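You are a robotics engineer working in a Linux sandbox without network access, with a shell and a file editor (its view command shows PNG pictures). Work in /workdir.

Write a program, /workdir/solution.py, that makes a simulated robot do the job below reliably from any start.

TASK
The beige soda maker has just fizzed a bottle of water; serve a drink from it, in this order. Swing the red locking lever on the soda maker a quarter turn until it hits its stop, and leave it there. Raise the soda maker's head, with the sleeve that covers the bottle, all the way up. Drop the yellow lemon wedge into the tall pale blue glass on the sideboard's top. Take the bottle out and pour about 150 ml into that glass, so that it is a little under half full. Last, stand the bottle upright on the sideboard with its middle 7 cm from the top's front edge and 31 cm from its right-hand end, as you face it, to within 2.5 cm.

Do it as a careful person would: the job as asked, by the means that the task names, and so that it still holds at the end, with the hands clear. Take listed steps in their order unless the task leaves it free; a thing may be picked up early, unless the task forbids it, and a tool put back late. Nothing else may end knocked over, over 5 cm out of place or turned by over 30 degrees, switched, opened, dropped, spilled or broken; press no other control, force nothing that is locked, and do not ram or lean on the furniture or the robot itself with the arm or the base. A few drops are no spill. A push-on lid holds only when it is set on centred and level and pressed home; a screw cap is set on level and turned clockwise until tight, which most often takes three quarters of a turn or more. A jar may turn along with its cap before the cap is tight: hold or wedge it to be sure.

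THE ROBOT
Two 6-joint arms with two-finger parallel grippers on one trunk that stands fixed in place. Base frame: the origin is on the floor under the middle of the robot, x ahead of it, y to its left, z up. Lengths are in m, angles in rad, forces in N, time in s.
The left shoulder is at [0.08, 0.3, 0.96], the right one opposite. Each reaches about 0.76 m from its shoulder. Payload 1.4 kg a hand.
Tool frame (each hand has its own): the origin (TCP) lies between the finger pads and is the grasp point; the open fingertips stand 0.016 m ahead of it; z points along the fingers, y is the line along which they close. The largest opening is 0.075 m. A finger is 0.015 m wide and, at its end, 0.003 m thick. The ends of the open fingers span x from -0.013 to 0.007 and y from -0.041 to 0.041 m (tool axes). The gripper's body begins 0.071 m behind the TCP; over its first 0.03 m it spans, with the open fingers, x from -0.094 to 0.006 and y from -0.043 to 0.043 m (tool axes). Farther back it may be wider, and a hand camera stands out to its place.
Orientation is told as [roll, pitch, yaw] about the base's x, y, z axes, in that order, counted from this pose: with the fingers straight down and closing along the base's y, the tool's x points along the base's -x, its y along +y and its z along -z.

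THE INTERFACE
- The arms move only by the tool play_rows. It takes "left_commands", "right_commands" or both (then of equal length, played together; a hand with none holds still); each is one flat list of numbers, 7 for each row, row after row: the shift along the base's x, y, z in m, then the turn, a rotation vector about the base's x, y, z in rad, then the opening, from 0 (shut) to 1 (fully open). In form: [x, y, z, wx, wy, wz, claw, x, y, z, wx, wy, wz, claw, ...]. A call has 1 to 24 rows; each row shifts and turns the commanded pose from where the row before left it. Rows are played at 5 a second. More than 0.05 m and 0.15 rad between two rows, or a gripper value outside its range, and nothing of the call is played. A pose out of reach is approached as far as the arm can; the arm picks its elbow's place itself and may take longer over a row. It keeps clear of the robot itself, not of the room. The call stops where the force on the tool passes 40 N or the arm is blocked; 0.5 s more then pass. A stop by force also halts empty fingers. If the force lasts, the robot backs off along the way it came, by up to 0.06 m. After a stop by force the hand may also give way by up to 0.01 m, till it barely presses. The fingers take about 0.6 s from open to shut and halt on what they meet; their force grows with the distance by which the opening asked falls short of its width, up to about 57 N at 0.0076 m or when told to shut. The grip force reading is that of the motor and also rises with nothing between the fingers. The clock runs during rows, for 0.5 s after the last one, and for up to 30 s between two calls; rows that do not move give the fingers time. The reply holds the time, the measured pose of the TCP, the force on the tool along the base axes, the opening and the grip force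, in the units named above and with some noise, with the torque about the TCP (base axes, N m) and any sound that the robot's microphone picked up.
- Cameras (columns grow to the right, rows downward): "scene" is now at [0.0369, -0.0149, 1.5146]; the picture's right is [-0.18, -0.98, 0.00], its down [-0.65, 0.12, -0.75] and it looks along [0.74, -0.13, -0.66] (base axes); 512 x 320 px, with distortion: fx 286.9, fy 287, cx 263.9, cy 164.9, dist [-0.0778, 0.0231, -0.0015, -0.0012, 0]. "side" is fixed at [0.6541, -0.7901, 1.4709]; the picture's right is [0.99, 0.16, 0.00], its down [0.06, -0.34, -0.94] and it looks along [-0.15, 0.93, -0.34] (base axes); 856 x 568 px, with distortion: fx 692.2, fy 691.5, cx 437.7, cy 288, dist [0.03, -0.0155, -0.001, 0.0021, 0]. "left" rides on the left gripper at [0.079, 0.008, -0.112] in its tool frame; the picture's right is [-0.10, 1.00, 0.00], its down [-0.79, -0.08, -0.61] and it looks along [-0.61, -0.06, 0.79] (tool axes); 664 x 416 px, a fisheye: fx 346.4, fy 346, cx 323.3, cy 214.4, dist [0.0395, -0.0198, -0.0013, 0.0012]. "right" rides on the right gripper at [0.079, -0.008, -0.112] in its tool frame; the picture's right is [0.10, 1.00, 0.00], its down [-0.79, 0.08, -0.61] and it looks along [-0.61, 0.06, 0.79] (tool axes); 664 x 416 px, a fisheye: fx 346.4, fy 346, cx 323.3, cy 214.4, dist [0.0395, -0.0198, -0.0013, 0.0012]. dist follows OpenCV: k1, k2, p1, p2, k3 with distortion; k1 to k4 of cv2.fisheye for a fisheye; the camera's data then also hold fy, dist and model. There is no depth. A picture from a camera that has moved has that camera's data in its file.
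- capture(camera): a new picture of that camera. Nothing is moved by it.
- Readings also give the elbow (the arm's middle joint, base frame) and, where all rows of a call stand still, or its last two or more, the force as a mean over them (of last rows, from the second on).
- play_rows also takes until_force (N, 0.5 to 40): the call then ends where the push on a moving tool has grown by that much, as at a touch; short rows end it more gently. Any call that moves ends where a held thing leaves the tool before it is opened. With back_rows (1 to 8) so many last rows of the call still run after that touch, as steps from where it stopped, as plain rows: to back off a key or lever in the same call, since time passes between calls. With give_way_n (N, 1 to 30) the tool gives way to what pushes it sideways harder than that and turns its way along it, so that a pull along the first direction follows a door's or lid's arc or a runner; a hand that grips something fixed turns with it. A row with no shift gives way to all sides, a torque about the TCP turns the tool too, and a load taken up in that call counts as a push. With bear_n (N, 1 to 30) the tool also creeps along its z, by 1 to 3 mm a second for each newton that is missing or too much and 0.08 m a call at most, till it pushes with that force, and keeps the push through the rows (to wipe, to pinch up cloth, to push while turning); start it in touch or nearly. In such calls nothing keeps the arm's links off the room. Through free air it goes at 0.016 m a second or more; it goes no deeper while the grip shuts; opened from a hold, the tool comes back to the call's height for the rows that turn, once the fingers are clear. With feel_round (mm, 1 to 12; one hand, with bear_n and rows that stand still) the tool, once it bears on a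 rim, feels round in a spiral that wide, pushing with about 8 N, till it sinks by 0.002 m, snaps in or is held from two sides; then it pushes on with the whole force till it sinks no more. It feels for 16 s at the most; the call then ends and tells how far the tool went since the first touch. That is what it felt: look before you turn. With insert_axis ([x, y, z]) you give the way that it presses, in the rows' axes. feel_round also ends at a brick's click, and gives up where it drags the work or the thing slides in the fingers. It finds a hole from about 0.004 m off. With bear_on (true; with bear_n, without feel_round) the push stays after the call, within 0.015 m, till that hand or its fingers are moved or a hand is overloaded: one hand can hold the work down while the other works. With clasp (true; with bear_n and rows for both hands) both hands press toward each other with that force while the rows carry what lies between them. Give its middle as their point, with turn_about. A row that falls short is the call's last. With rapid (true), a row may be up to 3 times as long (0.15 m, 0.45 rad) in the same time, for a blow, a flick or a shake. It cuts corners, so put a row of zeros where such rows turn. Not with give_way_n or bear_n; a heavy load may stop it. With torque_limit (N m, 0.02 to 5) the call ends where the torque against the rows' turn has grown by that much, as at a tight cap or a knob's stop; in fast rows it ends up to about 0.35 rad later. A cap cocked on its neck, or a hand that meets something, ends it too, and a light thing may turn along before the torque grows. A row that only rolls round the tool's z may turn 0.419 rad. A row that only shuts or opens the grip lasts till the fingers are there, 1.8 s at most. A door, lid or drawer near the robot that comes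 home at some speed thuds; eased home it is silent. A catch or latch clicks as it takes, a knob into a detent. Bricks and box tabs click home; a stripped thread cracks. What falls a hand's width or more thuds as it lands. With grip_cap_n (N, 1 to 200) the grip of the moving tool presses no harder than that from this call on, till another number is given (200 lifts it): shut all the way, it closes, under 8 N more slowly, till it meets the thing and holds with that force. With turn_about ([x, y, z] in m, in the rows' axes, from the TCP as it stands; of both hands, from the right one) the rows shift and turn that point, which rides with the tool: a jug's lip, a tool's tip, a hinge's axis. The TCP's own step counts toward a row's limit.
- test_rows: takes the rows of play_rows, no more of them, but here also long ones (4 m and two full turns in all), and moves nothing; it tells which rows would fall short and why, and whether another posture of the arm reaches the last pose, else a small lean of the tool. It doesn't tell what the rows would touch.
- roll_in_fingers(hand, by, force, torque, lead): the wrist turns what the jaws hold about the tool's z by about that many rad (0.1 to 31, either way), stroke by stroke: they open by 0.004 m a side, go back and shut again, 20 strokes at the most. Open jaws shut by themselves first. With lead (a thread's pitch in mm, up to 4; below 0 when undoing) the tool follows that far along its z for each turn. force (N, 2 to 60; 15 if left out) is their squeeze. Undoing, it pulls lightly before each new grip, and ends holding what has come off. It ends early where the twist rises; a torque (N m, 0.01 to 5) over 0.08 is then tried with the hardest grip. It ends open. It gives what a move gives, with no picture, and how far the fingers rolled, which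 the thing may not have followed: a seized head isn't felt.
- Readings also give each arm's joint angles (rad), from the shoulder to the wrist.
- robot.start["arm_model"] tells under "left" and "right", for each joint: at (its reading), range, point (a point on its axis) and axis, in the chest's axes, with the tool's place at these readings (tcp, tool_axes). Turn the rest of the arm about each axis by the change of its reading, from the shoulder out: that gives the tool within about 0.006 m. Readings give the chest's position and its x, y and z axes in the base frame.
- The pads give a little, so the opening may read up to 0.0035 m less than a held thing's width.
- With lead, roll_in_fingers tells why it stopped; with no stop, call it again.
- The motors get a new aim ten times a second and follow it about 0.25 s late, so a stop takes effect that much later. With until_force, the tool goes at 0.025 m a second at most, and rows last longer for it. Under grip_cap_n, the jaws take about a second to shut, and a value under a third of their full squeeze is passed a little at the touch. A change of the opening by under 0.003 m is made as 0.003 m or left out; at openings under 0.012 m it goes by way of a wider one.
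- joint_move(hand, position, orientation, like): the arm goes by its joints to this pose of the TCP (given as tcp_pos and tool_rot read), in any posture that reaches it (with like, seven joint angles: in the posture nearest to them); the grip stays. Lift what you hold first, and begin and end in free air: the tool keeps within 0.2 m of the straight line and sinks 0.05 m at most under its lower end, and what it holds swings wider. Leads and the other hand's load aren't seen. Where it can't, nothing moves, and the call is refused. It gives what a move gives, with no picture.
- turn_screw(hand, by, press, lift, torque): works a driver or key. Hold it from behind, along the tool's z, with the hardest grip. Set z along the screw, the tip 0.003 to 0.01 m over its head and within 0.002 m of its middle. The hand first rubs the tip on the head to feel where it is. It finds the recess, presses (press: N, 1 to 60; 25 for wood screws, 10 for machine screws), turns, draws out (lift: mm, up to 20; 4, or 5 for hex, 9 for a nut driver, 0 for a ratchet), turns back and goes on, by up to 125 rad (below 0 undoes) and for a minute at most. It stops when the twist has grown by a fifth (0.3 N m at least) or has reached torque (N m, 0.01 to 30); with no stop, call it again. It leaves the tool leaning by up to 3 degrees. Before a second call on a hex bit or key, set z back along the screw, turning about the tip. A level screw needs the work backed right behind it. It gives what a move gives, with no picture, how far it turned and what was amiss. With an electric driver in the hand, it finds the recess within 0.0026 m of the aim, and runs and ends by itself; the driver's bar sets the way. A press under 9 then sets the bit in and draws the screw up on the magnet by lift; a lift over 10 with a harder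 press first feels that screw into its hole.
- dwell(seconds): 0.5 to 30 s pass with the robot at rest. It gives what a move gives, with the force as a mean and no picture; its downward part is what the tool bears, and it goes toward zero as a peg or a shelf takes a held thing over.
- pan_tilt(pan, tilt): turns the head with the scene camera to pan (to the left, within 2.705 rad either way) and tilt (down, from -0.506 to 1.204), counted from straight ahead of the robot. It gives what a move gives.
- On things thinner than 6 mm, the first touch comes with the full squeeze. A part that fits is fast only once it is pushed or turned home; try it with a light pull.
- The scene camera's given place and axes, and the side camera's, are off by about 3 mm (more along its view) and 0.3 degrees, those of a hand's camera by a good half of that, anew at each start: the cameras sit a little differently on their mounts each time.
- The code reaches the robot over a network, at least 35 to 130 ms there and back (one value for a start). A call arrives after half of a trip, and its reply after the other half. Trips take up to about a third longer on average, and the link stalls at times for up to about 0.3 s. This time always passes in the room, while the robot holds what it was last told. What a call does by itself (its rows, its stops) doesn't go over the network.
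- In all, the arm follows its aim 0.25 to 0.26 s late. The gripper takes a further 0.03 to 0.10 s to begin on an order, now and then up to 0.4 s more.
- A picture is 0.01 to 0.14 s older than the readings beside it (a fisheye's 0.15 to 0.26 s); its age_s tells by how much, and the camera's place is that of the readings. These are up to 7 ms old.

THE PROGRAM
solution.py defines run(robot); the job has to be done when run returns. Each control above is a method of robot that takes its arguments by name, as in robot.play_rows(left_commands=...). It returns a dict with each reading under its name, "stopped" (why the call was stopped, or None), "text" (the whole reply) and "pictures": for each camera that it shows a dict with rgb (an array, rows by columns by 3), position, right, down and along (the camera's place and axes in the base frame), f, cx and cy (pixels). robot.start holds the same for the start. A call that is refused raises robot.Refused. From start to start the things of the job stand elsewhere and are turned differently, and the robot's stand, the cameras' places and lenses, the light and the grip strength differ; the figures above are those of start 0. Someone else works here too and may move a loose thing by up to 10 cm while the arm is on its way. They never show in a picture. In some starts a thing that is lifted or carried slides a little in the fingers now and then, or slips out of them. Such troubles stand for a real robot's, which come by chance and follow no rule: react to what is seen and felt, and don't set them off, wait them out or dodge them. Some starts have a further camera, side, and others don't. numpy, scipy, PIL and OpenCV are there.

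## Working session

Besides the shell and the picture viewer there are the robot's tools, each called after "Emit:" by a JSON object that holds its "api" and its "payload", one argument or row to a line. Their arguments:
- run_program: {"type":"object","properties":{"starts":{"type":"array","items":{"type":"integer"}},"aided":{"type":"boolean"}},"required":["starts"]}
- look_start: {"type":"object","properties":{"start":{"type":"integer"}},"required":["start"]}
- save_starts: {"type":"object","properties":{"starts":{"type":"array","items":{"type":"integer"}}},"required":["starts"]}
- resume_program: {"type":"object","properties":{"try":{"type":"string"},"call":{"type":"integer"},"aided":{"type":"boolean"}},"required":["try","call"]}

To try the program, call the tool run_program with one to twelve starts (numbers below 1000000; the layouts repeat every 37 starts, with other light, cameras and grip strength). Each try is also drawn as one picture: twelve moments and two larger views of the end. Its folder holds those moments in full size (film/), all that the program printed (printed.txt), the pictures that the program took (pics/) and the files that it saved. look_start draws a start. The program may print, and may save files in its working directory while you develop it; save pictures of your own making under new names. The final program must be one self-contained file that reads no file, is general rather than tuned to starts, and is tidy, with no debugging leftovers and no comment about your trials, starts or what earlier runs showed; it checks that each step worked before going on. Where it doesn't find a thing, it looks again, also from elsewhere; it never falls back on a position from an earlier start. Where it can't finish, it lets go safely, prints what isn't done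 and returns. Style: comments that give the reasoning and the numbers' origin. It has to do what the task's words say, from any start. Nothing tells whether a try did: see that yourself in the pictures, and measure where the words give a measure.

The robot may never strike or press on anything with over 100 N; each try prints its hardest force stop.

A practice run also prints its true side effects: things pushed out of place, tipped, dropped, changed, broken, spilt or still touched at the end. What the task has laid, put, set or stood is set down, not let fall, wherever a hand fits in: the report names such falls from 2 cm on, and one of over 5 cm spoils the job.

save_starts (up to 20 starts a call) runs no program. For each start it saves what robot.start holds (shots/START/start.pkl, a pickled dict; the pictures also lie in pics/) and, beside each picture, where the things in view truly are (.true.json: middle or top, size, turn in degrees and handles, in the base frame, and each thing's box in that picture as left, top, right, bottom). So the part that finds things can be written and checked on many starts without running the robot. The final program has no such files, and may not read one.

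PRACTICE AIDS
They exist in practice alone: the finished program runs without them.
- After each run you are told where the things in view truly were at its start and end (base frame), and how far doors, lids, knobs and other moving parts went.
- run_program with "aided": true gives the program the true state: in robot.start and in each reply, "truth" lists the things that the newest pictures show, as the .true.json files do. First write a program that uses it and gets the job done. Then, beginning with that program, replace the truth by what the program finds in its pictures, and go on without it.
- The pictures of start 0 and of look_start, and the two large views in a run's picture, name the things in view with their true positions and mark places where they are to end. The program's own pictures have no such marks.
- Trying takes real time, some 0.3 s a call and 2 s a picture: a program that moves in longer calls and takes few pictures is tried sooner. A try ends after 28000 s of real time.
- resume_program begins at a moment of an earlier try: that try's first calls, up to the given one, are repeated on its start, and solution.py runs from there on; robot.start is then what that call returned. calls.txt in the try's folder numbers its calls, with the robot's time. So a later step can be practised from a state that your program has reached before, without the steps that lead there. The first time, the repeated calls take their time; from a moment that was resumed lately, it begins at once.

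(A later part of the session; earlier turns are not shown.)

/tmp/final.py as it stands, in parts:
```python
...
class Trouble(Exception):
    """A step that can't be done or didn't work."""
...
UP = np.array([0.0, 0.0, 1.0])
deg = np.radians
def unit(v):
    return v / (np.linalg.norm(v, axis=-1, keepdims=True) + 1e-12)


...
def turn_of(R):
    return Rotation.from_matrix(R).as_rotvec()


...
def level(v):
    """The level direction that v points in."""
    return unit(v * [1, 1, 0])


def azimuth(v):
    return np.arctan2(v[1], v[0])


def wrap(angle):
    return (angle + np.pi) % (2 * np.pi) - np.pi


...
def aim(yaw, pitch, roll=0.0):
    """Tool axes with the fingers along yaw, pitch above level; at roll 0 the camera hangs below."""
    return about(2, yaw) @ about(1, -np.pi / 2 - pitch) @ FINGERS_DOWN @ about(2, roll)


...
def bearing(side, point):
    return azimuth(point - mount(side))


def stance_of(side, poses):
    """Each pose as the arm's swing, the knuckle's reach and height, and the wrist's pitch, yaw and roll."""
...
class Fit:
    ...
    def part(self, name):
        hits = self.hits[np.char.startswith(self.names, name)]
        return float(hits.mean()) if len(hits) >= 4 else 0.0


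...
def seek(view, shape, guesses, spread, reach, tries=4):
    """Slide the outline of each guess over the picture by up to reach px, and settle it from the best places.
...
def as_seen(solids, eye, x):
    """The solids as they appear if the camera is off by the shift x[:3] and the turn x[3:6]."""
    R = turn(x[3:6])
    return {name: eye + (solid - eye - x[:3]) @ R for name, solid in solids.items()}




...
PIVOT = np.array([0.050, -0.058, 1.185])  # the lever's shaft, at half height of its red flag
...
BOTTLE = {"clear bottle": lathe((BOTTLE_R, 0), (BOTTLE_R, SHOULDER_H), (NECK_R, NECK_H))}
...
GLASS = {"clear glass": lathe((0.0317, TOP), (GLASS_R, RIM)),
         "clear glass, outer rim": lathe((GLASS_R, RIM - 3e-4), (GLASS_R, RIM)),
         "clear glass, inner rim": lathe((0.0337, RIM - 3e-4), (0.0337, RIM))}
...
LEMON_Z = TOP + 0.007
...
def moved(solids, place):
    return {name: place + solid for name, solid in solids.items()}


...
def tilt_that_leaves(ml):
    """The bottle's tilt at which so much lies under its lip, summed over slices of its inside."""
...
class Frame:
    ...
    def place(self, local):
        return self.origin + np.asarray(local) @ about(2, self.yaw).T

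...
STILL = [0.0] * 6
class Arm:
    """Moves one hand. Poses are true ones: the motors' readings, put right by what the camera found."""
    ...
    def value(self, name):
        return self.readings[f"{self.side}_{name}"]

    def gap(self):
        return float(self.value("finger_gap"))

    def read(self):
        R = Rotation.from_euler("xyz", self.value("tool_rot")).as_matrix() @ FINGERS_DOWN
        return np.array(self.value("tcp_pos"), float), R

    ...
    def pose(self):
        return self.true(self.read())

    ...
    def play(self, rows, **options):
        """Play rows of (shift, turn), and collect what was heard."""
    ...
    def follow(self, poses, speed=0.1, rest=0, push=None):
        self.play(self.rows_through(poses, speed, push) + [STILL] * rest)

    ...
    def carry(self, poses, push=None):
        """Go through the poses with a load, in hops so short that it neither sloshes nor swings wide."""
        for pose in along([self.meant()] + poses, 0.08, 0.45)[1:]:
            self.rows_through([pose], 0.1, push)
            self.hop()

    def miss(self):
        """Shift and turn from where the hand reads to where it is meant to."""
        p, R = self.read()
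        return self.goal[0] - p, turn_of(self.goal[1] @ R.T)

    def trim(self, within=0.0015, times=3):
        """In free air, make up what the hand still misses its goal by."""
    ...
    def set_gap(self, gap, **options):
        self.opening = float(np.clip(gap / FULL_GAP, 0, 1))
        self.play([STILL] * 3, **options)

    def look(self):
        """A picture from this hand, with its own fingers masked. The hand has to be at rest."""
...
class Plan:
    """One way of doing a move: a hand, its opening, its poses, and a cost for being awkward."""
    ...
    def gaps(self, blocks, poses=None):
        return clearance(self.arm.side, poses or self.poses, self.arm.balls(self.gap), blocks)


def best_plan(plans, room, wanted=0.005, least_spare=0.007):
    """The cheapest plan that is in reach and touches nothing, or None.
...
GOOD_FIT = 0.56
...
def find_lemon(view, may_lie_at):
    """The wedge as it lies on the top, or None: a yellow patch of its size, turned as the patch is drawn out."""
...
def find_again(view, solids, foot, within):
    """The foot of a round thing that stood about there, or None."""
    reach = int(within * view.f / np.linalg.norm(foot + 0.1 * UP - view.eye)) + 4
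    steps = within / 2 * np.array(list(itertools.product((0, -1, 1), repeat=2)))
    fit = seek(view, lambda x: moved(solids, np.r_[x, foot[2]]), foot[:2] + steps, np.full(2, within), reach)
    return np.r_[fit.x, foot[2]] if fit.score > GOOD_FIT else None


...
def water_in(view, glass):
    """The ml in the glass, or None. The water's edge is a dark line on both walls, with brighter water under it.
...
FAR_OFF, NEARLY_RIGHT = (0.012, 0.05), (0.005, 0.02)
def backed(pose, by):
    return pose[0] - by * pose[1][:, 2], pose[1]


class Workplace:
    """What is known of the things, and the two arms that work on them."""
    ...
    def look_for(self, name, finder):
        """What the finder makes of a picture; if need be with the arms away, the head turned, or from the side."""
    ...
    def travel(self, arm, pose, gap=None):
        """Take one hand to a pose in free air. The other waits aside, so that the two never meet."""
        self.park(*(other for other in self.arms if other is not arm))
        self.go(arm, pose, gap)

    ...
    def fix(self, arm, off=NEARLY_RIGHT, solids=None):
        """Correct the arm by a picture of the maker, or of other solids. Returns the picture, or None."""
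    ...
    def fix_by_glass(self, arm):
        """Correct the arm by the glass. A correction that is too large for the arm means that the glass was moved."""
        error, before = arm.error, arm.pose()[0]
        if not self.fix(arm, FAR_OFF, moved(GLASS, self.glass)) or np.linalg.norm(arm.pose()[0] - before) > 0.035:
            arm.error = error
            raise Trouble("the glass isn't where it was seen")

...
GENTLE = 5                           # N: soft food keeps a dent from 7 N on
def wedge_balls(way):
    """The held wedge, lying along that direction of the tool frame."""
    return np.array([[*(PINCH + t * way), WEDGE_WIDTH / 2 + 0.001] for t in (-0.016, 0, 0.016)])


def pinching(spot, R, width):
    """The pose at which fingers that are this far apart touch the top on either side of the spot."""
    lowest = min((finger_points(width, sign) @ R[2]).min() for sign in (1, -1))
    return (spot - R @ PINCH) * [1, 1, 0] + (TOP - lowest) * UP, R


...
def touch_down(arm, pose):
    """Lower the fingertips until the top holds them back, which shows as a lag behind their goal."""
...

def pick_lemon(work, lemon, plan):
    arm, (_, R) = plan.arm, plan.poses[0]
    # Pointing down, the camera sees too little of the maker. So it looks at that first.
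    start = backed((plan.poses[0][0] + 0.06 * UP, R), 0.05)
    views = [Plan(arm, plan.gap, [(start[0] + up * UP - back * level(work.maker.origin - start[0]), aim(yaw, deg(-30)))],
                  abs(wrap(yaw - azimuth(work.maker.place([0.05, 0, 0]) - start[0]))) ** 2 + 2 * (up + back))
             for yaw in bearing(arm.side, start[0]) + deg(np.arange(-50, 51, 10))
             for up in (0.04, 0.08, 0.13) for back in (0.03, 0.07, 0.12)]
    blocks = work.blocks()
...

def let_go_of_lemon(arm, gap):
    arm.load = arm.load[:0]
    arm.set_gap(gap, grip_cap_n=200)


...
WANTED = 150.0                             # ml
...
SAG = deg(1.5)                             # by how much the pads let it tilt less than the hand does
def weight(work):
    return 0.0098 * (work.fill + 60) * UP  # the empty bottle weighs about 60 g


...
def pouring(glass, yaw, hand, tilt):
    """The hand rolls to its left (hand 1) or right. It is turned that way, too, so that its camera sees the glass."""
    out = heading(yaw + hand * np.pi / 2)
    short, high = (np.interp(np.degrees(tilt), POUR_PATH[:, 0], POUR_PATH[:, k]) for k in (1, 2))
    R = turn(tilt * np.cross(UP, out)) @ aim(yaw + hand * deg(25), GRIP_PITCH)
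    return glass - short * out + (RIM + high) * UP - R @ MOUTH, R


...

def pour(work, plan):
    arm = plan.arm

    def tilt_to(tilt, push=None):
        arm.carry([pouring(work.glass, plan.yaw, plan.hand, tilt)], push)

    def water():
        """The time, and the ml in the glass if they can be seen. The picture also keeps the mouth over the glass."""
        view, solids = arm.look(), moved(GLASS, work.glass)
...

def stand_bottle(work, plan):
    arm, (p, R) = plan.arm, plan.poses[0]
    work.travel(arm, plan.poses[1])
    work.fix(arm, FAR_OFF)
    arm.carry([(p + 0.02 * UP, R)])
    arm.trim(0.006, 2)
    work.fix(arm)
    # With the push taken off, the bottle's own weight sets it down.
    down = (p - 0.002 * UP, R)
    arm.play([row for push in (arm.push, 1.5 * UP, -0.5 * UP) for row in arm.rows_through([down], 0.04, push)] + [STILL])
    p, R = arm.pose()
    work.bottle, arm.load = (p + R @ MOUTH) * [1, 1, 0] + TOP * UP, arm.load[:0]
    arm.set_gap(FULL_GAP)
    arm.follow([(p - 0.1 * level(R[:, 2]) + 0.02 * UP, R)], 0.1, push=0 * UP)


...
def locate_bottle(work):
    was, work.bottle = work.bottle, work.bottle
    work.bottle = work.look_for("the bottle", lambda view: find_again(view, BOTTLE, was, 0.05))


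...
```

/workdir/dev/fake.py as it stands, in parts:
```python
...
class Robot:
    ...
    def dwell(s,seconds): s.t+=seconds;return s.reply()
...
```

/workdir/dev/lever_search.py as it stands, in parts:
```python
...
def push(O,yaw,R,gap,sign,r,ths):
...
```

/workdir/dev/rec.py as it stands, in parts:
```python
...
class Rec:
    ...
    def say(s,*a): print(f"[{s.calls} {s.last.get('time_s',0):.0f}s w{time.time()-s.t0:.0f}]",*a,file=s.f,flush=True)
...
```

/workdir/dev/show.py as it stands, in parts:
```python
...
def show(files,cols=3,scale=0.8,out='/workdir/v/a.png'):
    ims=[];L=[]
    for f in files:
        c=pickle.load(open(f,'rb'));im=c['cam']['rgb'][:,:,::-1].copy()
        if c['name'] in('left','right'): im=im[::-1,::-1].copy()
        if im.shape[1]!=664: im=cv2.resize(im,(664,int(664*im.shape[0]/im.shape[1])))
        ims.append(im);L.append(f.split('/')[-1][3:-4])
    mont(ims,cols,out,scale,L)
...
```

```bash
cd /workdir; python3 - <<'E'
import re
p='src/70_lemon.py';s=open(p).read()
a=s.index('def pick_lemon(');b=s.index('def let_go_of_lemon')
s=s[:a]+'''def sight_lemon(arm, spot, leeway):
    """The wedge's place as this hand sees it. Looking at a slant, it tells its bearing better than its distance."""
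    view = arm.look()
    seen = find_lemon(view, lambda there: np.linalg.norm((there - spot)[:2]) < 0.15)
    if seen:
        ahead, steep = level(spot - view.eye), -unit(spot + LEMON_Z * UP - view.eye)[2]
        shift = seen.origin - spot
        shift -= (1 - steep) * (shift @ ahead) * ahead
        if np.linalg.norm(shift) < leeway:
            return spot + shift
    raise Trouble("the lemon wedge isn't where it was seen")


def face_maker(work, arm, near, gap):
    """Pointing down, a hand's camera sees too little of the maker. So it looks at that first, from close by."""
    toward = work.maker.place([0.05, 0, 0]) - near
    plans = [Plan(arm, gap, [(near + up * UP - back * level(toward), aim(yaw, deg(-30)))],
                  wrap(yaw - azimuth(toward)) ** 2 + 2 * (up + back))
             for yaw in bearing(arm.side, near) + deg(np.arange(-50, 51, 10))
             for up in (0.04, 0.08, 0.13) for back in (0.03, 0.07, 0.12)]
    blocks = work.blocks()
    plan = best_plan(plans, lambda plan: plan.gaps(blocks).min() - 0.03, 0.01)
    if plan:
        work.travel(arm, plan.poses[0], gap)
        work.fix(arm, FAR_OFF)


def pick_lemon(work, lemon, plan):
    arm, (p, R) = plan.arm, plan.poses[0]
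    work.tried.append(plan)
    start = backed((p + 0.06 * UP, R), 0.05)
    face_maker(work, arm, start[0], plan.gap)
    work.travel(arm, start, plan.gap)
    spot = sight_lemon(arm, lemon.origin, 0.03)
    arm.follow([(pinching(spot, R, plan.width)[0] + 0.03 * UP, R)], 0.08)
    arm.trim(0.002)
    p, _ = touch_down(arm, pinching(sight_lemon(arm, spot, 0.015), R, plan.width))
    sink = (plan.gap - plan.width) / 2 * abs(R[2, 1])  # on a slope, the lower finger rises as it closes
    arm.follow([(p - (0.002 + sink) * UP, R)], 0.05)
    arm.set_gap(0, grip_cap_n=GENTLE)
    arm.play([STILL] * 2)
    arm.load = wedge_balls(plan.way)
    arm.follow([(p + 0.07 * UP, R)], 0.08, rest=1)
    if abs(arm.gap() - plan.width) > 0.009 or arm.gap() < 0.007:
        let_go_of_lemon(arm, plan.gap)
        raise Trouble("the fingers missed the lemon wedge")


'''+s[b:]
open(p,'w').write(s)

p='src/80_bottle.py';s=open(p).read()
a=s.index('def pour(');b=s.index('def stand_bottle')
s=s[:a]+'''def tilt_to(work, plan, tilt, push=None):
    plan.arm.carry([pouring(work.glass, plan.yaw, plan.hand, tilt)], push)


def watch_glass(work, arm):
    """The ml in the glass, if they can be seen. The same picture keeps the bottle's mouth over the glass."""
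    view, solids = arm.look(), moved(GLASS, work.glass)
    fit = seek(view, lambda x: as_seen(solids, view.eye, x), np.zeros((1, 6)), np.repeat([0.003, 0.012], 3), 16, 2)
    if fit.score < GOOD_FIT - 0.06:  # the stream and the water hide some of its edges
        return None
    arm.learn(view, fit.x)
    return water_in(view, work.glass)


def let_run(work, plan, tilt, onset, most):
    """Tilt on until the water in the glass, with what is still to come, makes the amount. Returns the last tilt.

    By the bottle's shape, a degree lets out some 33 ml, over about 2.5 s. The tilt is known only to a degree
    or so, so it grows slowly, and what is seen in the glass tells when to stop."""
    then, before, waited = 0.0, None, 0
    for _ in range(25):
        tilt_to(work, plan, tilt)
        ml, now = watch_glass(work, plan.arm), plan.arm.readings["time_s"]
        if ml:
            work.poured, rate = ml, np.clip((ml - before) / (now - then), 0, 30) if before else 15
            if ml + 0.7 * rate > WANTED:
                break
            if ml + 2.5 * rate < WANTED + 10:
                tilt += deg(0.6)
        elif tilt < most:
            tilt = min(tilt + deg(1.5 if tilt < onset else 0.7), most)
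        else:
            waited += 1
            if waited > 2:
                work.poured = WANTED
                break
        then, before = now, ml
    return tilt


def pour(work, plan):
    arm, full = plan.arm, work.fill + work.poured
    onset, most = tilt_that_leaves(work.fill) + SAG, tilt_that_leaves(full - WANTED) + SAG + deg(1.2)
    steps = [tilt for tilt in deg([30, 55]) if tilt < onset - deg(20)]
    work.tried.append(plan)
    work.travel(arm, plan.poses[0])
    try:
        for tilt in steps + [onset - deg(14)]:
            tilt_to(work, plan, tilt)
        work.fix_by_glass(arm)
        tilt_to(work, plan, onset - deg(7))
        arm.trim(0.005, 2)
        tilt = onset - deg(2)
        for _ in range(3):
            tilt = let_run(work, plan, tilt, onset, most)
            tilt_to(work, plan, tilt - deg(8))
            arm.robot.dwell(seconds=0.7)
            work.poured = watch_glass(work, arm) or work.poured
            if work.poured > WANTED - 15:
                break
            tilt -= deg(0.3)
    finally:
        work.fill = full - work.poured
        if arm.push.any():
            for tilt in steps[::-1] + [0]:
                tilt_to(work, plan, tilt, 1.25 * weight(work))


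'''+s[b:]
s=s.replace('''    was, work.bottle = work.bottle, work.bottle
    work.bottle = work.look_for("the bottle", lambda view: find_again(view, BOTTLE, was, 0.05))''','''    work.bottle = work.look_for("the bottle", lambda view: find_again(view, BOTTLE, work.bottle, 0.05))''')
open(p,'w').write(s)
E
cat > dev/harness.py <<'E'


# ================================================================ development harness
import sys, time, pickle, traceback, copy
sys.path.insert(0, '/workdir/dev')
from rec import Rec
_run = run
REC = None
def _mm(v): return np.round(np.asarray(v) * 1000).astype(int)
def _truth():
    T = REC.T; out = []
    if 'soda maker catch' in T: out.append(f"lever {T['soda maker catch']['now']:.0f} pivot {_mm(T['soda maker catch']['pivot'][:2])}")
    if 'soda maker head' in T: out.append(f"lift {135 - 1000 * T['soda maker head']['now']:.0f}")
    for n in ('lemon wedge', 'tall glass', 'soda bottle'):
        if n in T: out.append(f"{n.split()[-1]} {_mm(T[n]['centre'])}")
    return ' '.join(out)
def _describe(r):
    p, Rm = r.poses[0]; z = Rm[:, 2]; st = stance_of(r.arm.side, [r.poses[0]])[0]
    return (f"{r.arm.side[0]} c{r.cost:.2f} room {r.room*1000:.0f} spare {r.spare*1000:.0f} p {_mm(p)} az {np.degrees(azimuth(z)):.0f} pitch {np.degrees(np.arcsin(z[2])):.0f} wyaw {np.degrees(st[4]):.0f} roll {np.degrees(st[5]):.0f} gap {r.gap:.3f} "
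            + ' '.join(f"{k}={np.round(getattr(r, k), 3)}" for k in ('force', 'margin', 'width', 'hand') if hasattr(r, k)) + (f" end {np.degrees(r.angles[-1]):.0f}" if hasattr(r, 'angles') else ''))
_depth = [0]
def _wrap_plan(name):
    f = globals()[name]
    def g(*a, **k):
        _depth[0] += 1
        try: r = f(*a, **k)
        finally: _depth[0] -= 1
        if not _depth[0]: REC.say(' ', name, _describe(r) if r else 'NONE')
        return r
    globals()[name] = g
for _n in [n for n in list(globals()) if n.startswith('plan_')]: _wrap_plan(_n)
def _wrap(owner, name, show=None, tag=False):
    f = getattr(owner, name, None) if owner else globals().get(name)
    if f is None: return
    def g(*a, **k):
        old = REC.tag
        if tag: REC.tag = name
        try: r = f(*a, **k)
        finally: REC.tag = old
        if show:
            s = show(r, *a)
            if s: REC.say('   ', name, s)
        return r
    setattr(owner, name, g) if owner else globals().__setitem__(name, g)
def _fit(r, *a): return f"score {r.score:.2f} n {len(r.hits)} shift {_mm(r.x[:3])} turn {np.degrees(r.x[3:6]).round(1)}" + (f" value {r.x[6]:.4f} +- {r.error[6]:.4f} part {r.part('flag'):.2f} {r.part('head'):.2f} | {_truth()}" if len(r.x) > 6 and r.error is not None else '')
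_wrap(None, 'camera_error', _fit); _wrap(None, 'fit_moving', _fit)
_learn = Arm.learn
def learn(arm, view, x):
    p = arm.pose()[0]; _learn(arm, view, x)
    REC.say('      learn', arm.side[0], f"cap {REC.n} moved {_mm(arm.pose()[0] - p)} total {_mm(arm.pose()[0] - arm.read()[0])} {np.degrees(turn_of(arm.pose()[1] @ arm.read()[1].T)).round(1)} at {_mm(arm.pose()[0])}")
Arm.learn = learn
_wrap(Arm, 'trim', lambda r, arm, *a: f"miss {_mm(arm.miss()[0])} {np.degrees(arm.miss()[1]).round(1)} lead {_mm(arm.lead[0])}")
_wrap(Arm, 'set_gap', lambda r, arm, gap, *a: f"{gap:.3f} -> {arm.gap():.4f} F {arm.value('grasp_force')} miss {_mm(arm.miss()[0])}")
_wrap(None, 'touch_down', lambda r, arm, pose, *a: f"at {_mm(r[0] - pose[0])} miss {_mm(arm.miss()[0])}")
_wrap(None, 'find_lemon', lambda r, *a: f"{r and (_mm(r.origin), round(np.degrees(r.yaw)))} true {REC.T.get('lemon wedge') and (_mm(REC.T['lemon wedge']['centre']), REC.T['lemon wedge'].get('yaw'))}")
_wrap(None, 'find_glass', lambda r, *a: f"{None if r is None else _mm(r)} true {REC.T.get('tall glass') and _mm(REC.T['tall glass']['centre'])}")
_wrap(None, 'find_again', lambda r, *a: f"{None if r is None else _mm(r)} | {_truth()}")
_wrap(None, 'bottle_holds', lambda r, *a: f"{r}")
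_wrap(None, 'tilt_to', lambda r, work, plan, tilt, *a: f"{np.degrees(tilt):.1f} miss {_mm(plan.arm.miss()[0])} {np.degrees(plan.arm.miss()[1]).round(1)} bottle {REC.T.get('soda bottle', {}).get('tilt', '')}")
_wrap(None, 'watch_glass', lambda r, *a: f"{r and round(r)} cap {REC.n}", True)
_wrap(Workplace, 'locate_maker', lambda r, w: f"{_mm(w.maker.place(PIVOT))} {np.degrees(w.maker.yaw):.1f} | {_truth()}")
for _n in ('fix', 'measure', 'fix_by_glass', 'look_for'): _wrap(Workplace, _n, None, True)
for _n in ('sight_lemon',): _wrap(None, _n, None, True)
exec(open('/workdir/dev/extra.py').read())
_persist = Workplace.persist
def persist(w, attempt, *a):
    def at(w):
        REC.say('BEGIN', attempt.__name__)
        try: r = attempt(w)
        except Trouble as e: REC.say('TROUBLE', attempt.__name__, e, '|', _truth()); SEQ.append(f"{attempt.__name__}!({e})"); raise
        REC.say('END', attempt.__name__, r, '|', _truth()); SEQ.append(f"{attempt.__name__[:5]}{'+' if r else '-'}{REC.last['time_s']:.0f}"); return r
    _persist(w, at, *a)
Workplace.persist = persist
SEQ = []
def run(robot):
    global REC
    REC = Rec(robot)
    REC.say('START', _truth())
    try: _run(REC)
    except Exception: REC.say(traceback.format_exc()); SEQ.append(traceback.format_exc()[-200:])
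    REC.say('FINISH', _truth())
    print(' '.join(SEQ), f"w{time.time() - REC.t0:.0f}")
E
: > dev/extra.py
cat > build.sh <<'E'
#!/bin/bash
# build.sh extra.py : the program + development harness ; build.sh : the final program
cd /workdir
cat src/*.py > /tmp/final.py; cp /tmp/final.py dev/lib.py
cat /tmp/final.py "$@" > solution.py
python3 -m py_compile solution.py && echo built
E
./build.sh dev/harness.py; cd dev; python3 fake.py "[23]"
```

```text
built
23 t 176 calls 72 pics 37 cpu 4 swing:25 raise:69 serve:110 pour_:159 put_b:176 
```

Emit:
{"api": "run_program", "payload": {
  "starts": [23,1,2,10,0,14],
  "aided": true
}}

```text
start 23: the program ran to its end; ended at 13 s after 9 calls; force stops 0; side effects: none; picture: runs/035_start23/film.png
truly, at the start (base frame, m): soda maker catch middle [0.706, -0.026, 1.176], turned to 0.0 degrees (shut 0.0, open 90.0); soda maker head middle [0.657, 0.027, 1.132], slid to 0.135 (shut 0.0, open 0.138); lemon wedge middle [0.568, 0.121, 0.867], turned -161.0 degrees; tall glass middle [0.622, -0.183, 0.925], turned 136.0 degrees; soda bottle middle [0.656, 0.027, 0.989], turned 180.0 degrees; sideboard top [0.511, 0.76, 0.86], turned -180.0 degrees; filter spigot middle [0.644, 0.287, 1.044], turned to 0.0 degrees (shut 0.0, open 60.0); linen cupboard drawer middle [0.624, 0.1, 0.733], slid to 0.0 (shut 0.0, open 0.304); water filter middle [0.734, 0.287, 0.99], turned -90.0 degrees; dispenser knob middle [0.606, 0.62, 1.026], turned to 0.0 degrees (shut 0.0, open 360.0); filter reservoir middle [0.756, 0.287, 1.145], turned -90.0 degrees; cereal dispenser middle [0.676, 0.62, 1.035], turned -90.0 degrees
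truly, at the end (base frame, m): soda maker catch middle [0.706, -0.026, 1.176], turned to 0.0 degrees (shut 0.0, open 90.0); soda maker head middle [0.657, 0.027, 1.132], slid to 0.135 (shut 0.0, open 0.138); lemon wedge middle [0.568, 0.121, 0.867], turned -161.0 degrees; tall glass middle [0.622, -0.183, 0.925], turned 136.0 degrees; soda bottle middle [0.656, 0.027, 0.989], turned 180.0 degrees; sideboard top [0.511, 0.76, 0.86], turned -180.0 degrees; filter spigot middle [0.644, 0.287, 1.044], turned to 0.0 degrees (shut 0.0, open 60.0); water filter middle [0.734, 0.287, 0.99], turned -90.0 degrees; filter reservoir middle [0.756, 0.287, 1.145], turned -90.0 degrees; dispenser knob middle [0.606, 0.62, 1.026], turned to 0.0 degrees (shut 0.0, open 360.0); fizz button middle [0.661, 0.027, 1.159], slid to -0.0 (shut 0.0, open 0.003); linen cupboard drawer middle [0.624, 0.1, 0.733], slid to 0.0 (shut 0.0, open 0.304); cereal dispenser middle [0.676, 0.62, 1.035], turned -90.0 degrees
truly, parts that move: soda maker catch turns from 0 (shut) to 90 (open) degrees: 0 at the start, 0 to 0 on the way, 0 at the end; soda maker head slides from 0 (shut) to 138 (open) mm: 135 at the start, 135 to 135 on the way, 135 at the end; filter spigot turns from 0 (shut) to 60 (open) degrees: 0 at the start, 0 to 0 on the way, 0 at the end; linen cupboard drawer slides from 0 (shut) to 304 (open) mm: 0 at the start, 0 to 0 on the way, 0 at the end; dispenser knob turns from 0 (shut) to 360 (open) degrees: 0 at the start, 0 to 0 on the way, 0 at the end; fizz button slides from 0 (shut) to 3 (open) mm: -0 at the start, -0 to -0 on the way, -0 at the end
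Not done: swing the lever; raise the head; drop the lemon wedge into the glass; pour the drink; stand the bottle in its place. Reason: the left hand was stopped: out of reach.
swing_lever!(the left hand was stopped: out of reach) swing_lever!(the left hand was stopped: out of reach) swing_lever!(the left hand was stopped: out of reach) swing_lever!(the left hand was stopped: out of reach) swing_lever!(the left hand was stopped: out of reach) w37

start 1: the program ran to its end; ended at 14 s after 9 calls; force stops 0; side effects: none; picture: runs/035_start1/film.png
truly, at the start (base frame, m): soda maker catch middle [0.636, -0.047, 1.176], turned to 0.0 degrees (shut 0.0, open 90.0); soda maker head middle [0.639, 0.026, 1.132], slid to 0.135 (shut 0.0, open 0.138); lemon wedge middle [0.645, 0.27, 0.867], turned 21.0 degrees; tall glass middle [0.452, 0.057, 0.925], turned 174.0 degrees; soda bottle middle [0.638, 0.026, 0.989], turned 135.0 degrees; sideboard top [0.969, 0.671, 0.86], turned 135.0 degrees; lid middle [0.566, -0.212, 0.868], turned 135.0 degrees; linen cupboard drawer middle [0.583, 0.124, 0.733], slid to 0.0 (shut 0.0, open 0.304); soda maker middle [0.67, -0.006, 1.08], turned -135.0 degrees
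truly, at the end (base frame, m): soda maker catch middle [0.636, -0.047, 1.176], turned to 0.0 degrees (shut 0.0, open 90.0); soda maker head middle [0.639, 0.026, 1.132], slid to 0.135 (shut 0.0, open 0.138); lemon wedge middle [0.645, 0.27, 0.867], turned 21.0 degrees; tall glass middle [0.452, 0.057, 0.925], turned 174.0 degrees; soda bottle middle [0.638, 0.026, 0.989], turned 135.0 degrees; sideboard top [0.969, 0.671, 0.86], turned 135.0 degrees; lid middle [0.566, -0.212, 0.868], turned 135.0 degrees; linen cupboard drawer middle [0.583, 0.124, 0.733], slid to 0.0 (shut 0.0, open 0.304); fizz button middle [0.642, 0.023, 1.159], slid to -0.0 (shut 0.0, open 0.003); filter spigot middle [0.814, 0.218, 1.044], turned to 0.0 degrees (shut 0.0, open 60.0); soda maker middle [0.67, -0.006, 1.08], turned -135.0 degrees
truly, parts that move: soda maker catch turns from 0 (shut) to 90 (open) degrees: 0 at the start, 0 to 0 on the way, 0 at the end; soda maker head slides from 0 (shut) to 138 (open) mm: 135 at the start, 135 to 135 on the way, 135 at the end; linen cupboard drawer slides from 0 (shut) to 304 (open) mm: 0 at the start, 0 to 0 on the way, 0 at the end; fizz button slides from 0 (shut) to 3 (open) mm: -0 at the start, -0 to -0 on the way, -0 at the end; filter spigot turns from 0 (shut) to 60 (open) degrees: 0 at the start, 0 to 0 on the way, 0 at the end
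Not done: swing the lever; raise the head; drop the lemon wedge into the glass; pour the drink; stand the bottle in its place. Reason: the left hand was stopped: out of reach.
swing_lever!(the left hand was stopped: out of reach) swing_lever!(the left hand was stopped: out of reach) swing_lever!(the left hand was stopped: out of reach) swing_lever!(the left hand was stopped: out of reach) swing_lever!(the left hand was stopped: out of reach) w38

start 2: the program ran to its end; ended at 34 s after 18 calls; force stops 0; side effects: none; picture: runs/035_start2/film.png
truly, at the start (base frame, m): soda maker catch middle [0.706, 0.087, 1.176], turned to 0.0 degrees (shut 0.0, open 90.0); soda maker head middle [0.657, 0.14, 1.132], slid to 0.135 (shut 0.0, open 0.138); lemon wedge middle [0.528, 0.373, 0.867], turned -158.0 degrees; tall glass middle [0.543, -0.053, 0.925], turned 15.0 degrees; soda bottle middle [0.656, 0.14, 0.989], turned 180.0 degrees; filter spigot middle [0.644, 0.4, 1.044], turned to 0.0 degrees (shut 0.0, open 60.0); linen cupboard drawer middle [0.624, 0.1, 0.733], slid to 0.0 (shut 0.0, open 0.304); water filter middle [0.734, 0.4, 0.99], turned -90.0 degrees; dispenser knob middle [0.606, 0.62, 1.026], turned to 0.0 degrees (shut 0.0, open 360.0); fizz button middle [0.661, 0.14, 1.159], slid to -0.0 (shut 0.0, open 0.003); soda maker middle [0.701, 0.14, 1.08], turned -90.0 degrees; cereal dispenser middle [0.676, 0.62, 1.035], turned -90.0 degrees; filter reservoir middle [0.756, 0.4, 1.145], turned -90.0 degrees
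truly, at the end (base frame, m): soda maker catch middle [0.702, 0.084, 1.176], turned to 58.8 degrees (shut 0.0, open 90.0); soda maker head middle [0.657, 0.14, 1.132], slid to 0.135 (shut 0.0, open 0.138); lemon wedge middle [0.528, 0.373, 0.867], turned -158.0 degrees; tall glass middle [0.543, -0.053, 0.925], turned 15.0 degrees; soda bottle middle [0.656, 0.14, 0.989], turned -180.0 degrees; sideboard top [0.511, 0.76, 0.86], turned -180.0 degrees; fizz button middle [0.661, 0.14, 1.159], slid to -0.0 (shut 0.0, open 0.003); soda maker middle [0.701, 0.14, 1.08], turned -90.0 degrees; filter reservoir middle [0.756, 0.4, 1.145], turned -90.0 degrees; filter spigot middle [0.644, 0.4, 1.044], turned to 0.0 degrees (shut 0.0, open 60.0); water filter middle [0.734, 0.4, 0.99], turned -90.0 degrees; tall glass middle [0.815, 0.089, 1.565], turned -81.0 degrees; tall glass middle [0.814, -0.018, 1.565], turned -98.0 degrees; lid middle [0.85, -0.15, 0.868], turned -180.0 degrees
truly, parts that move: soda maker catch turns from 0 (shut) to 90 (open) degrees: 0 at the start, 0 to 58.8 on the way, 58.8 at the end; soda maker head slides from 0 (shut) to 138 (open) mm: 135 at the start, 135 to 135 on the way, 135 at the end; filter spigot turns from 0 (shut) to 60 (open) degrees: 0 at the start, 0 to 0 on the way, 0 at the end; linen cupboard drawer slides from 0 (shut) to 304 (open) mm: 0 at the start, 0 to 0 on the way, 0 at the end; dispenser knob turns from 0 (shut) to 360 (open) degrees: 0 at the start, 0 to 0 on the way, 0 at the end; fizz button slides from 0 (shut) to 3 (open) mm: -0 at the start, -0 to -0 on the way, -0 at the end
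Not done: swing the lever; raise the head; drop the lemon wedge into the glass; pour the drink; stand the bottle in its place. Reason: the right hand was stopped: out of reach.
swing_lever!(the right hand was stopped: out of reach) swing_lever!(the right hand was stopped: out of reach) swing_lever!(the right hand was stopped: out of reach) swing_lever!(the right hand was stopped: out of reach) swing-34 w105

start 10: the program ran to its end; ended at 13 s after 9 calls; force stops 0; side effects: none; picture: runs/035_start10/film.png
truly, at the start (base frame, m): soda maker catch middle [0.72, -0.273, 1.176], turned to 0.0 degrees (shut 0.0, open 90.0); soda maker head middle [0.723, -0.2, 1.132], slid to 0.135 (shut 0.0, open 0.138); lemon wedge middle [0.718, 0.074, 0.867], turned 126.0 degrees; tall glass middle [0.411, -0.268, 0.925], turned 126.0 degrees; soda bottle middle [0.723, -0.199, 0.989], turned 135.0 degrees; sideboard top [1.04, 0.459, 0.86], turned 135.0 degrees; lid middle [0.636, -0.424, 0.868], turned 135.0 degrees
truly, at the end (base frame, m): soda maker catch middle [0.72, -0.273, 1.176], turned to 0.0 degrees (shut 0.0, open 90.0); soda maker head middle [0.723, -0.2, 1.132], slid to 0.135 (shut 0.0, open 0.138); lemon wedge middle [0.718, 0.074, 0.867], turned 126.0 degrees; tall glass middle [0.411, -0.268, 0.925], turned 126.0 degrees; soda bottle middle [0.723, -0.199, 0.989], turned 135.0 degrees; sideboard top [1.04, 0.459, 0.86], turned 135.0 degrees; lid middle [0.636, -0.424, 0.868], turned 135.0 degrees
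truly, parts that move: soda maker catch turns from 0 (shut) to 90 (open) degrees: 0 at the start, 0 to 0 on the way, 0 at the end; soda maker head slides from 0 (shut) to 138 (open) mm: 135 at the start, 135 to 135 on the way, 135 at the end
Not done: swing the lever; raise the head; drop the lemon wedge into the glass; pour the drink; stand the bottle in its place. Reason: the left hand was stopped: out of reach.
swing_lever!(the left hand was stopped: out of reach) swing_lever!(the left hand was stopped: out of reach) swing_lever!(the left hand was stopped: out of reach) swing_lever!(the left hand was stopped: out of reach) swing_lever!(the left hand was stopped: out of reach) w34

start 0: the program ran to its end; ended at 13 s after 9 calls; force stops 0; side effects: none; picture: runs/035_start0/film.png
truly, at the start (base frame, m): soda maker catch middle [0.706, 0.069, 1.176], turned to 0.0 degrees (shut 0.0, open 90.0); soda maker head middle [0.657, 0.122, 1.132], slid to 0.135 (shut 0.0, open 0.138); lemon wedge middle [0.495, 0.181, 0.867], turned 3.0 degrees; tall glass middle [0.708, -0.077, 0.925], turned 60.0 degrees; soda bottle middle [0.656, 0.122, 0.989], turned 180.0 degrees; sideboard top [0.511, 0.76, 0.86], turned -180.0 degrees; filter spigot middle [0.644, 0.382, 1.044], turned to 0.0 degrees (shut 0.0, open 60.0); linen cupboard drawer middle [0.624, 0.1, 0.733], slid to 0.0 (shut 0.0, open 0.304); water filter middle [0.734, 0.382, 0.99], turned -90.0 degrees; dispenser knob middle [0.606, 0.62, 1.026], turned to 0.0 degrees (shut 0.0, open 360.0); fizz button middle [0.661, 0.122, 1.159], slid to -0.0 (shut 0.0, open 0.003); soda maker middle [0.701, 0.122, 1.08], turned -90.0 degrees; cereal dispenser middle [0.676, 0.62, 1.035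], turned -90.0 degrees; filter reservoir middle [0.756, 0.382, 1.145], turned -90.0 degrees
truly, at the end (base frame, m): soda maker catch middle [0.706, 0.069, 1.176], turned to 0.0 degrees (shut 0.0, open 90.0); soda maker head middle [0.657, 0.122, 1.132], slid to 0.135 (shut 0.0, open 0.138); lemon wedge middle [0.495, 0.181, 0.867], turned 3.0 degrees; tall glass middle [0.708, -0.077, 0.925], turned 60.0 degrees; soda bottle middle [0.656, 0.122, 0.989], turned 180.0 degrees; sideboard top [0.511, 0.76, 0.86], turned -180.0 degrees; filter spigot middle [0.644, 0.382, 1.044], turned to 0.0 degrees (shut 0.0, open 60.0); fizz button middle [0.661, 0.122, 1.159], slid to -0.0 (shut 0.0, open 0.003); water filter middle [0.734, 0.382, 0.99], turned -90.0 degrees; dispenser knob middle [0.606, 0.62, 1.026], turned to 0.0 degrees (shut 0.0, open 360.0); filter reservoir middle [0.756, 0.382, 1.145], turned -90.0 degrees; soda maker middle [0.701, 0.122, 1.08], turned -90.0 degrees; linen cupboard drawer middle [0.624, 0.1, 0.733], slid to 0.0 (shut 0.0, open 0.304); cereal dispenser middle [0.676, 0.62, 1.035], turned -90.0 degrees
truly, parts that move: soda maker catch turns from 0 (shut) to 90 (open) degrees: 0 at the start, 0 to 0 on the way, 0 at the end; soda maker head slides from 0 (shut) to 138 (open) mm: 135 at the start, 135 to 135 on the way, 135 at the end; filter spigot turns from 0 (shut) to 60 (open) degrees: 0 at the start, 0 to 0 on the way, 0 at the end; linen cupboard drawer slides from 0 (shut) to 304 (open) mm: 0 at the start, 0 to 0 on the way, 0 at the end; dispenser knob turns from 0 (shut) to 360 (open) degrees: 0 at the start, 0 to 0 on the way, 0 at the end; fizz button slides from 0 (shut) to 3 (open) mm: -0 at the start, -0 to -0 on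 the way, -0 at the end
Not done: swing the lever; raise the head; drop the lemon wedge into the glass; pour the drink; stand the bottle in its place. Reason: the left hand was stopped: out of reach.
swing_lever!(the right hand was stopped: out of reach) swing_lever!(the right hand was stopped: out of reach) swing_lever!(the right hand was stopped: out of reach) swing_lever!(the left hand was stopped: out of reach) swing_lever!(the left hand was stopped: out of reach) w37

start 14: the program ran to its end; ended at 10 s after 9 calls; force stops 0; side effects: none; picture: runs/035_start14/film.png
truly, at the start (base frame, m): soda maker catch middle [0.756, -0.118, 1.176], turned to 0.0 degrees (shut 0.0, open 90.0); soda maker head middle [0.707, -0.065, 1.132], slid to 0.135 (shut 0.0, open 0.138); lemon wedge middle [0.577, -0.02, 0.867], turned 3.0 degrees; tall glass middle [0.669, -0.195, 0.925], turned -34.0 degrees; soda bottle middle [0.706, -0.065, 0.989], turned 180.0 degrees; sideboard top [0.561, 0.71, 0.86], turned -180.0 degrees; filter spigot middle [0.694, 0.195, 1.044], turned to 0.0 degrees (shut 0.0, open 60.0); linen cupboard drawer middle [0.674, 0.05, 0.733], slid to 0.0 (shut 0.0, open 0.304); dispenser knob middle [0.656, 0.57, 1.026], turned to 0.0 degrees (shut 0.0, open 360.0); water filter middle [0.784, 0.195, 0.99], turned -90.0 degrees; cereal dispenser middle [0.726, 0.57, 1.035], turned -90.0 degrees
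truly, at the end (base frame, m): soda maker catch middle [0.756, -0.118, 1.176], turned to 0.0 degrees (shut 0.0, open 90.0); soda maker head middle [0.707, -0.065, 1.132], slid to 0.135 (shut 0.0, open 0.138); lemon wedge middle [0.577, -0.02, 0.867], turned 3.0 degrees; tall glass middle [0.669, -0.195, 0.925], turned -34.0 degrees; soda bottle middle [0.706, -0.065, 0.989], turned 180.0 degrees; sideboard top [0.561, 0.71, 0.86], turned -180.0 degrees; filter spigot middle [0.694, 0.195, 1.044], turned to 0.0 degrees (shut 0.0, open 60.0); dispenser knob middle [0.656, 0.57, 1.026], turned to 0.0 degrees (shut 0.0, open 360.0); water filter middle [0.784, 0.195, 0.99], turned -90.0 degrees; cereal dispenser middle [0.726, 0.57, 1.035], turned -90.0 degrees; filter reservoir middle [0.806, 0.195, 1.145], turned -90.0 degrees
truly, parts that move: soda maker catch turns from 0 (shut) to 90 (open) degrees: 0 at the start, 0 to 0 on the way, 0 at the end; soda maker head slides from 0 (shut) to 138 (open) mm: 135 at the start, 135 to 135 on the way, 135 at the end; filter spigot turns from 0 (shut) to 60 (open) degrees: 0 at the start, 0 to 0 on the way, 0 at the end; linen cupboard drawer slides from 0 (shut) to 304 (open) mm: 0 at the start, 0 to 0 on the way, 0 at the end; dispenser knob turns from 0 (shut) to 360 (open) degrees: 0 at the start, 0 to 0 on the way, 0 at the end
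Not done: swing the lever; raise the head; drop the lemon wedge into the glass; pour the drink; stand the bottle in its place. Reason: the left hand was stopped: out of reach.
swing_lever!(the left hand was stopped: out of reach) swing_lever!(the left hand was stopped: out of reach) swing_lever!(the left hand was stopped: out of reach) swing_lever!(the left hand was stopped: out of reach) swing_lever!(the left hand was stopped: out of reach) w32
```

```bash
cd /workdir; cut -c1-420 runs/035_start23/log.txt | head -24; echo; cut -c1-330 runs/035_start2/log.txt | tail -32
```

```text
[0 0s w0] START lever 0 pivot [706 -31] lift 0 wedge [568 121 867] glass [ 622 -183  925] bottle [656  27 989]
[3 0s w7]     bottle_holds 401.38244379324664
[4 0s w9]     find_glass [ 630 -187    0] true [ 622 -183  925]
[4 0s w9] BEGIN swing_lever
[4 0s w10]   plan_lever r c0.31 room 9 spare 35 p [ 685  -61 1180] az 32 pitch 25 wyaw 14 roll 7 gap 0.000 force=2.381 end 90
[5 4s w17]    !! ['left hand out of reach, approached as far as the arm can: row 5 (row 5: joint 4 at its end (1 is at the shoulder); short by 0.012 m and 0.0 rad)']
[5 4s w17] TROUBLE swing_lever the left hand was stopped: out of reach | lever 0 pivot [706 -31] lift 0 wedge [568 121 867] glass [ 622 -183  925] bottle [656  27 989]
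[5 4s w17] BEGIN swing_lever
[5 4s w18]   plan_lever r c0.33 room 9 spare 25 p [ 684  -54 1184] az 22 pitch 12 wyaw 4 roll 46 gap 0.000 force=2.381 end 90
[6 6s w22]    !! ['left hand out of reach, approached as far as the arm can: row 1 (row 1: joint 4 at its end (1 is at the shoulder); short by 0.009 m and 0.017 rad)']
[6 6s w22] TROUBLE swing_lever the left hand was stopped: out of reach | lever 0 pivot [706 -31] lift 0 wedge [568 121 867] glass [ 622 -183  925] bottle [656  27 989]
[6 6s w22] BEGIN swing_lever
[6 6s w24]   plan_lever r c0.37 room 10 spare 30 p [ 685  -61 1180] az 42 pitch 25 wyaw 22 roll -34 gap 0.000 force=2.381 end 90
[7 9s w27]    !! ['left hand out of reach, approached as far as the arm can: row 1 (row 1: joint 4 at its end (1 is at the shoulder); short by 0.01 m and 0.017 rad)']
[7 9s w27] TROUBLE swing_lever the left hand was stopped: out of reach | lever 0 pivot [706 -31] lift 0 wedge [568 121 867] glass [ 622 -183  925] bottle [656  27 989]
[7 9s w27] BEGIN swing_lever
[7 9s w29]   plan_lever r c0.39 room 8 spare 32 p [ 684  -60 1149] az 42 pitch -0 wyaw 24 roll -90 gap 0.075 force=2.381 end 90
[8 10s w31]    !! ['left hand out of reach, approached as far as the arm can: row 1 (row 1: joint 4 at its end (1 is at the shoulder); short by 0.01 m and 0.017 rad)']
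[8 10s w31] TROUBLE swing_lever the left hand was stopped: out of reach | lever 0 pivot [706 -31] lift 0 wedge [568 121 867] glass [ 622 -183  925] bottle [656  27 989]
[8 10s w31] BEGIN swing_lever
[8 10s w33]   plan_lever r c0.43 room 10 spare 22 p [ 675  -55 1223] az 22 pitch 12 wyaw 6 roll 91 gap 0.075 force=2.381 end 90
[9 13s w37]    !! ['left hand out of reach, approached as far as the arm can: row 1 (row 1: joint 4 at its end (1 is at the shoulder); short by 0.01 m and 0.017 rad)']
[9 13s w37] TROUBLE swing_lever the left hand was stopped: out of reach | lever 0 pivot [706 -31] lift 0 wedge [568 121 867] glass [ 622 -183  925] bottle [656  27 989]
[9 13s w37] FINISH lever 0 pivot [706 -31] lift 0 wedge [568 121 867] glass [ 622 -183  925] bottle [656  27 989]

[0 0s w0] START lever 0 pivot [706  82] lift 0 wedge [528 373 867] glass [543 -53 925] bottle [656 140 989]
[3 0s w7]     bottle_holds 398.99326258019136
[4 0s w9]     find_glass [551 -54   0] true [543 -53 925]
[4 0s w9] BEGIN swing_lever
[4 0s w11]   plan_lever l c0.94 room 9 spare 21 p [ 686   62 1184] az 12 pitch 12 wyaw 39 roll -35 gap 0.000 force=2.381 end 62
[5 5s w18]    !! ['right hand out of reach, approached as far as the arm can: row 5 (row 5: joint 4 at its end (1 is at the shoulder); short by 0.01 m and 0.0 rad)']
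[5 5s w18] TROUBLE swing_lever the right hand was stopped: out of reach | lever 0 pivot [706  82] lift 0 wedge [528 373 867] glass [543 -53 925] bottle [656 140 989]
[5 5s w18] BEGIN swing_lever
[5 5s w20]   plan_lever l c0.97 room 8 spare 21 p [ 686   61 1183] az 2 pitch 12 wyaw 29 roll 7 gap 0.000 force=2.381 end 62
[6 7s w24]    !! ['right hand out of reach, approached as far as the arm can: row 1 (row 1: joint 4 at its end (1 is at the shoulder); short by 0.009 m and 0.017 rad)']
[6 7s w24] TROUBLE swing_lever the right hand was stopped: out of reach | lever 0 pivot [706  82] lift 0 wedge [528 373 867] glass [543 -53 925] bottle [656 140 989]
[6 7s w24] BEGIN swing_lever
[6 7s w26]   plan_lever l c0.98 room 10 spare 19 p [ 679   61 1223] az -8 pitch 12 wyaw 21 roll 95 gap 0.075 force=2.381 end 62
[7 10s w31]    !! ['right hand out of reach, approached as far as the arm can: row 1 (row 1: joint 4 at its end (1 is at the shoulder); short by 0.007 m and 0.017 rad)']
[7 10s w31] TROUBLE swing_lever the right hand was stopped: out of reach | lever 0 pivot [706  82] lift 0 wedge [528 373 867] glass [543 -53 925] bottle [656 140 989]
[7 10s w31] BEGIN swing_lever
[7 10s w33]   plan_lever l c1.11 room 10 spare 17 p [ 686   59 1180] az 12 pitch 25 wyaw 38 roll 21 gap 0.000 force=2.381 end 62
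[8 12s w37]    !! ['right hand out of reach, approached as far as the arm can: row 1 (row 1: joint 4 at its end (1 is at the shoulder); short by 0.007 m and 0.017 rad)']
[8 12s w37] TROUBLE swing_lever the right hand was stopped: out of reach | lever 0 pivot [706  82] lift 0 wedge [528 373 867] glass [543 -53 925] bottle [656 140 989]
[8 12s w37] BEGIN swing_lever
[8 12s w39]   plan_lever l c1.17 room 6 spare 32 p [ 671   62 1217] az -8 pitch 25 wyaw 19 roll 99 gap 0.075 force=2.381 end 62
[11 22s w67]     camera_error score 0.68 n 478 shift [ 1 -6  5] turn [5.1 1.8 3.3]
[11 22s w67]       learn l cap 5 moved [ 7 -3 -6] total [ 7 -3 -6] [5.1 1.8 3.3] at [ 546   78 1145]
[12 26s w76]     trim miss [ 0 -1  1] [-0.2 -0.1 -0.1] lead [0 0 0]
[13 26s w79]     camera_error score 0.64 n 372 shift [ 1 -7 -1] turn [-0.1  0.1 -0.2]
[13 26s w79]       learn l cap 6 moved [ 1 -7 -1] total [ 9 -9 -8] [4.7 1.9 3.3] at [ 645   60 1201]
[15 29s w88]     trim miss [0 1 0] [0.1 0.1 0.1] lead [ 0 -1  1]
[18 34s w104]     camera_error score 0.65 n 438 shift [ 2  5 -1] turn [-0.5 -0.2 -0.6]
[18 34s w105]     fit_moving score 0.64 n 441 shift [ 2  5 -1] turn [-0.5 -0.2 -0.6] value 1.0837 +- 0.0126 part 0.69 0.76 | lever 59 pivot [706  82] lift 0 wedge [528 373 867] glass [543 -53 925] bottle [656 140 989]
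[18 34s w105]       learn l cap 7 moved [0 4 0] total [10 -5 -8] [4.1 1.6 2.6] at [ 635   72 1184]
[18 34s w105] END swing_lever False | lever 59 pivot [706  82] lift 0 wedge [528 373 867] glass [543 -53 925] bottle [656 140 989]
[18 34s w105] FINISH lever 59 pivot [706  82] lift 0 wedge [528 373 867] glass [543 -53 925] bottle [656 140 989]
```

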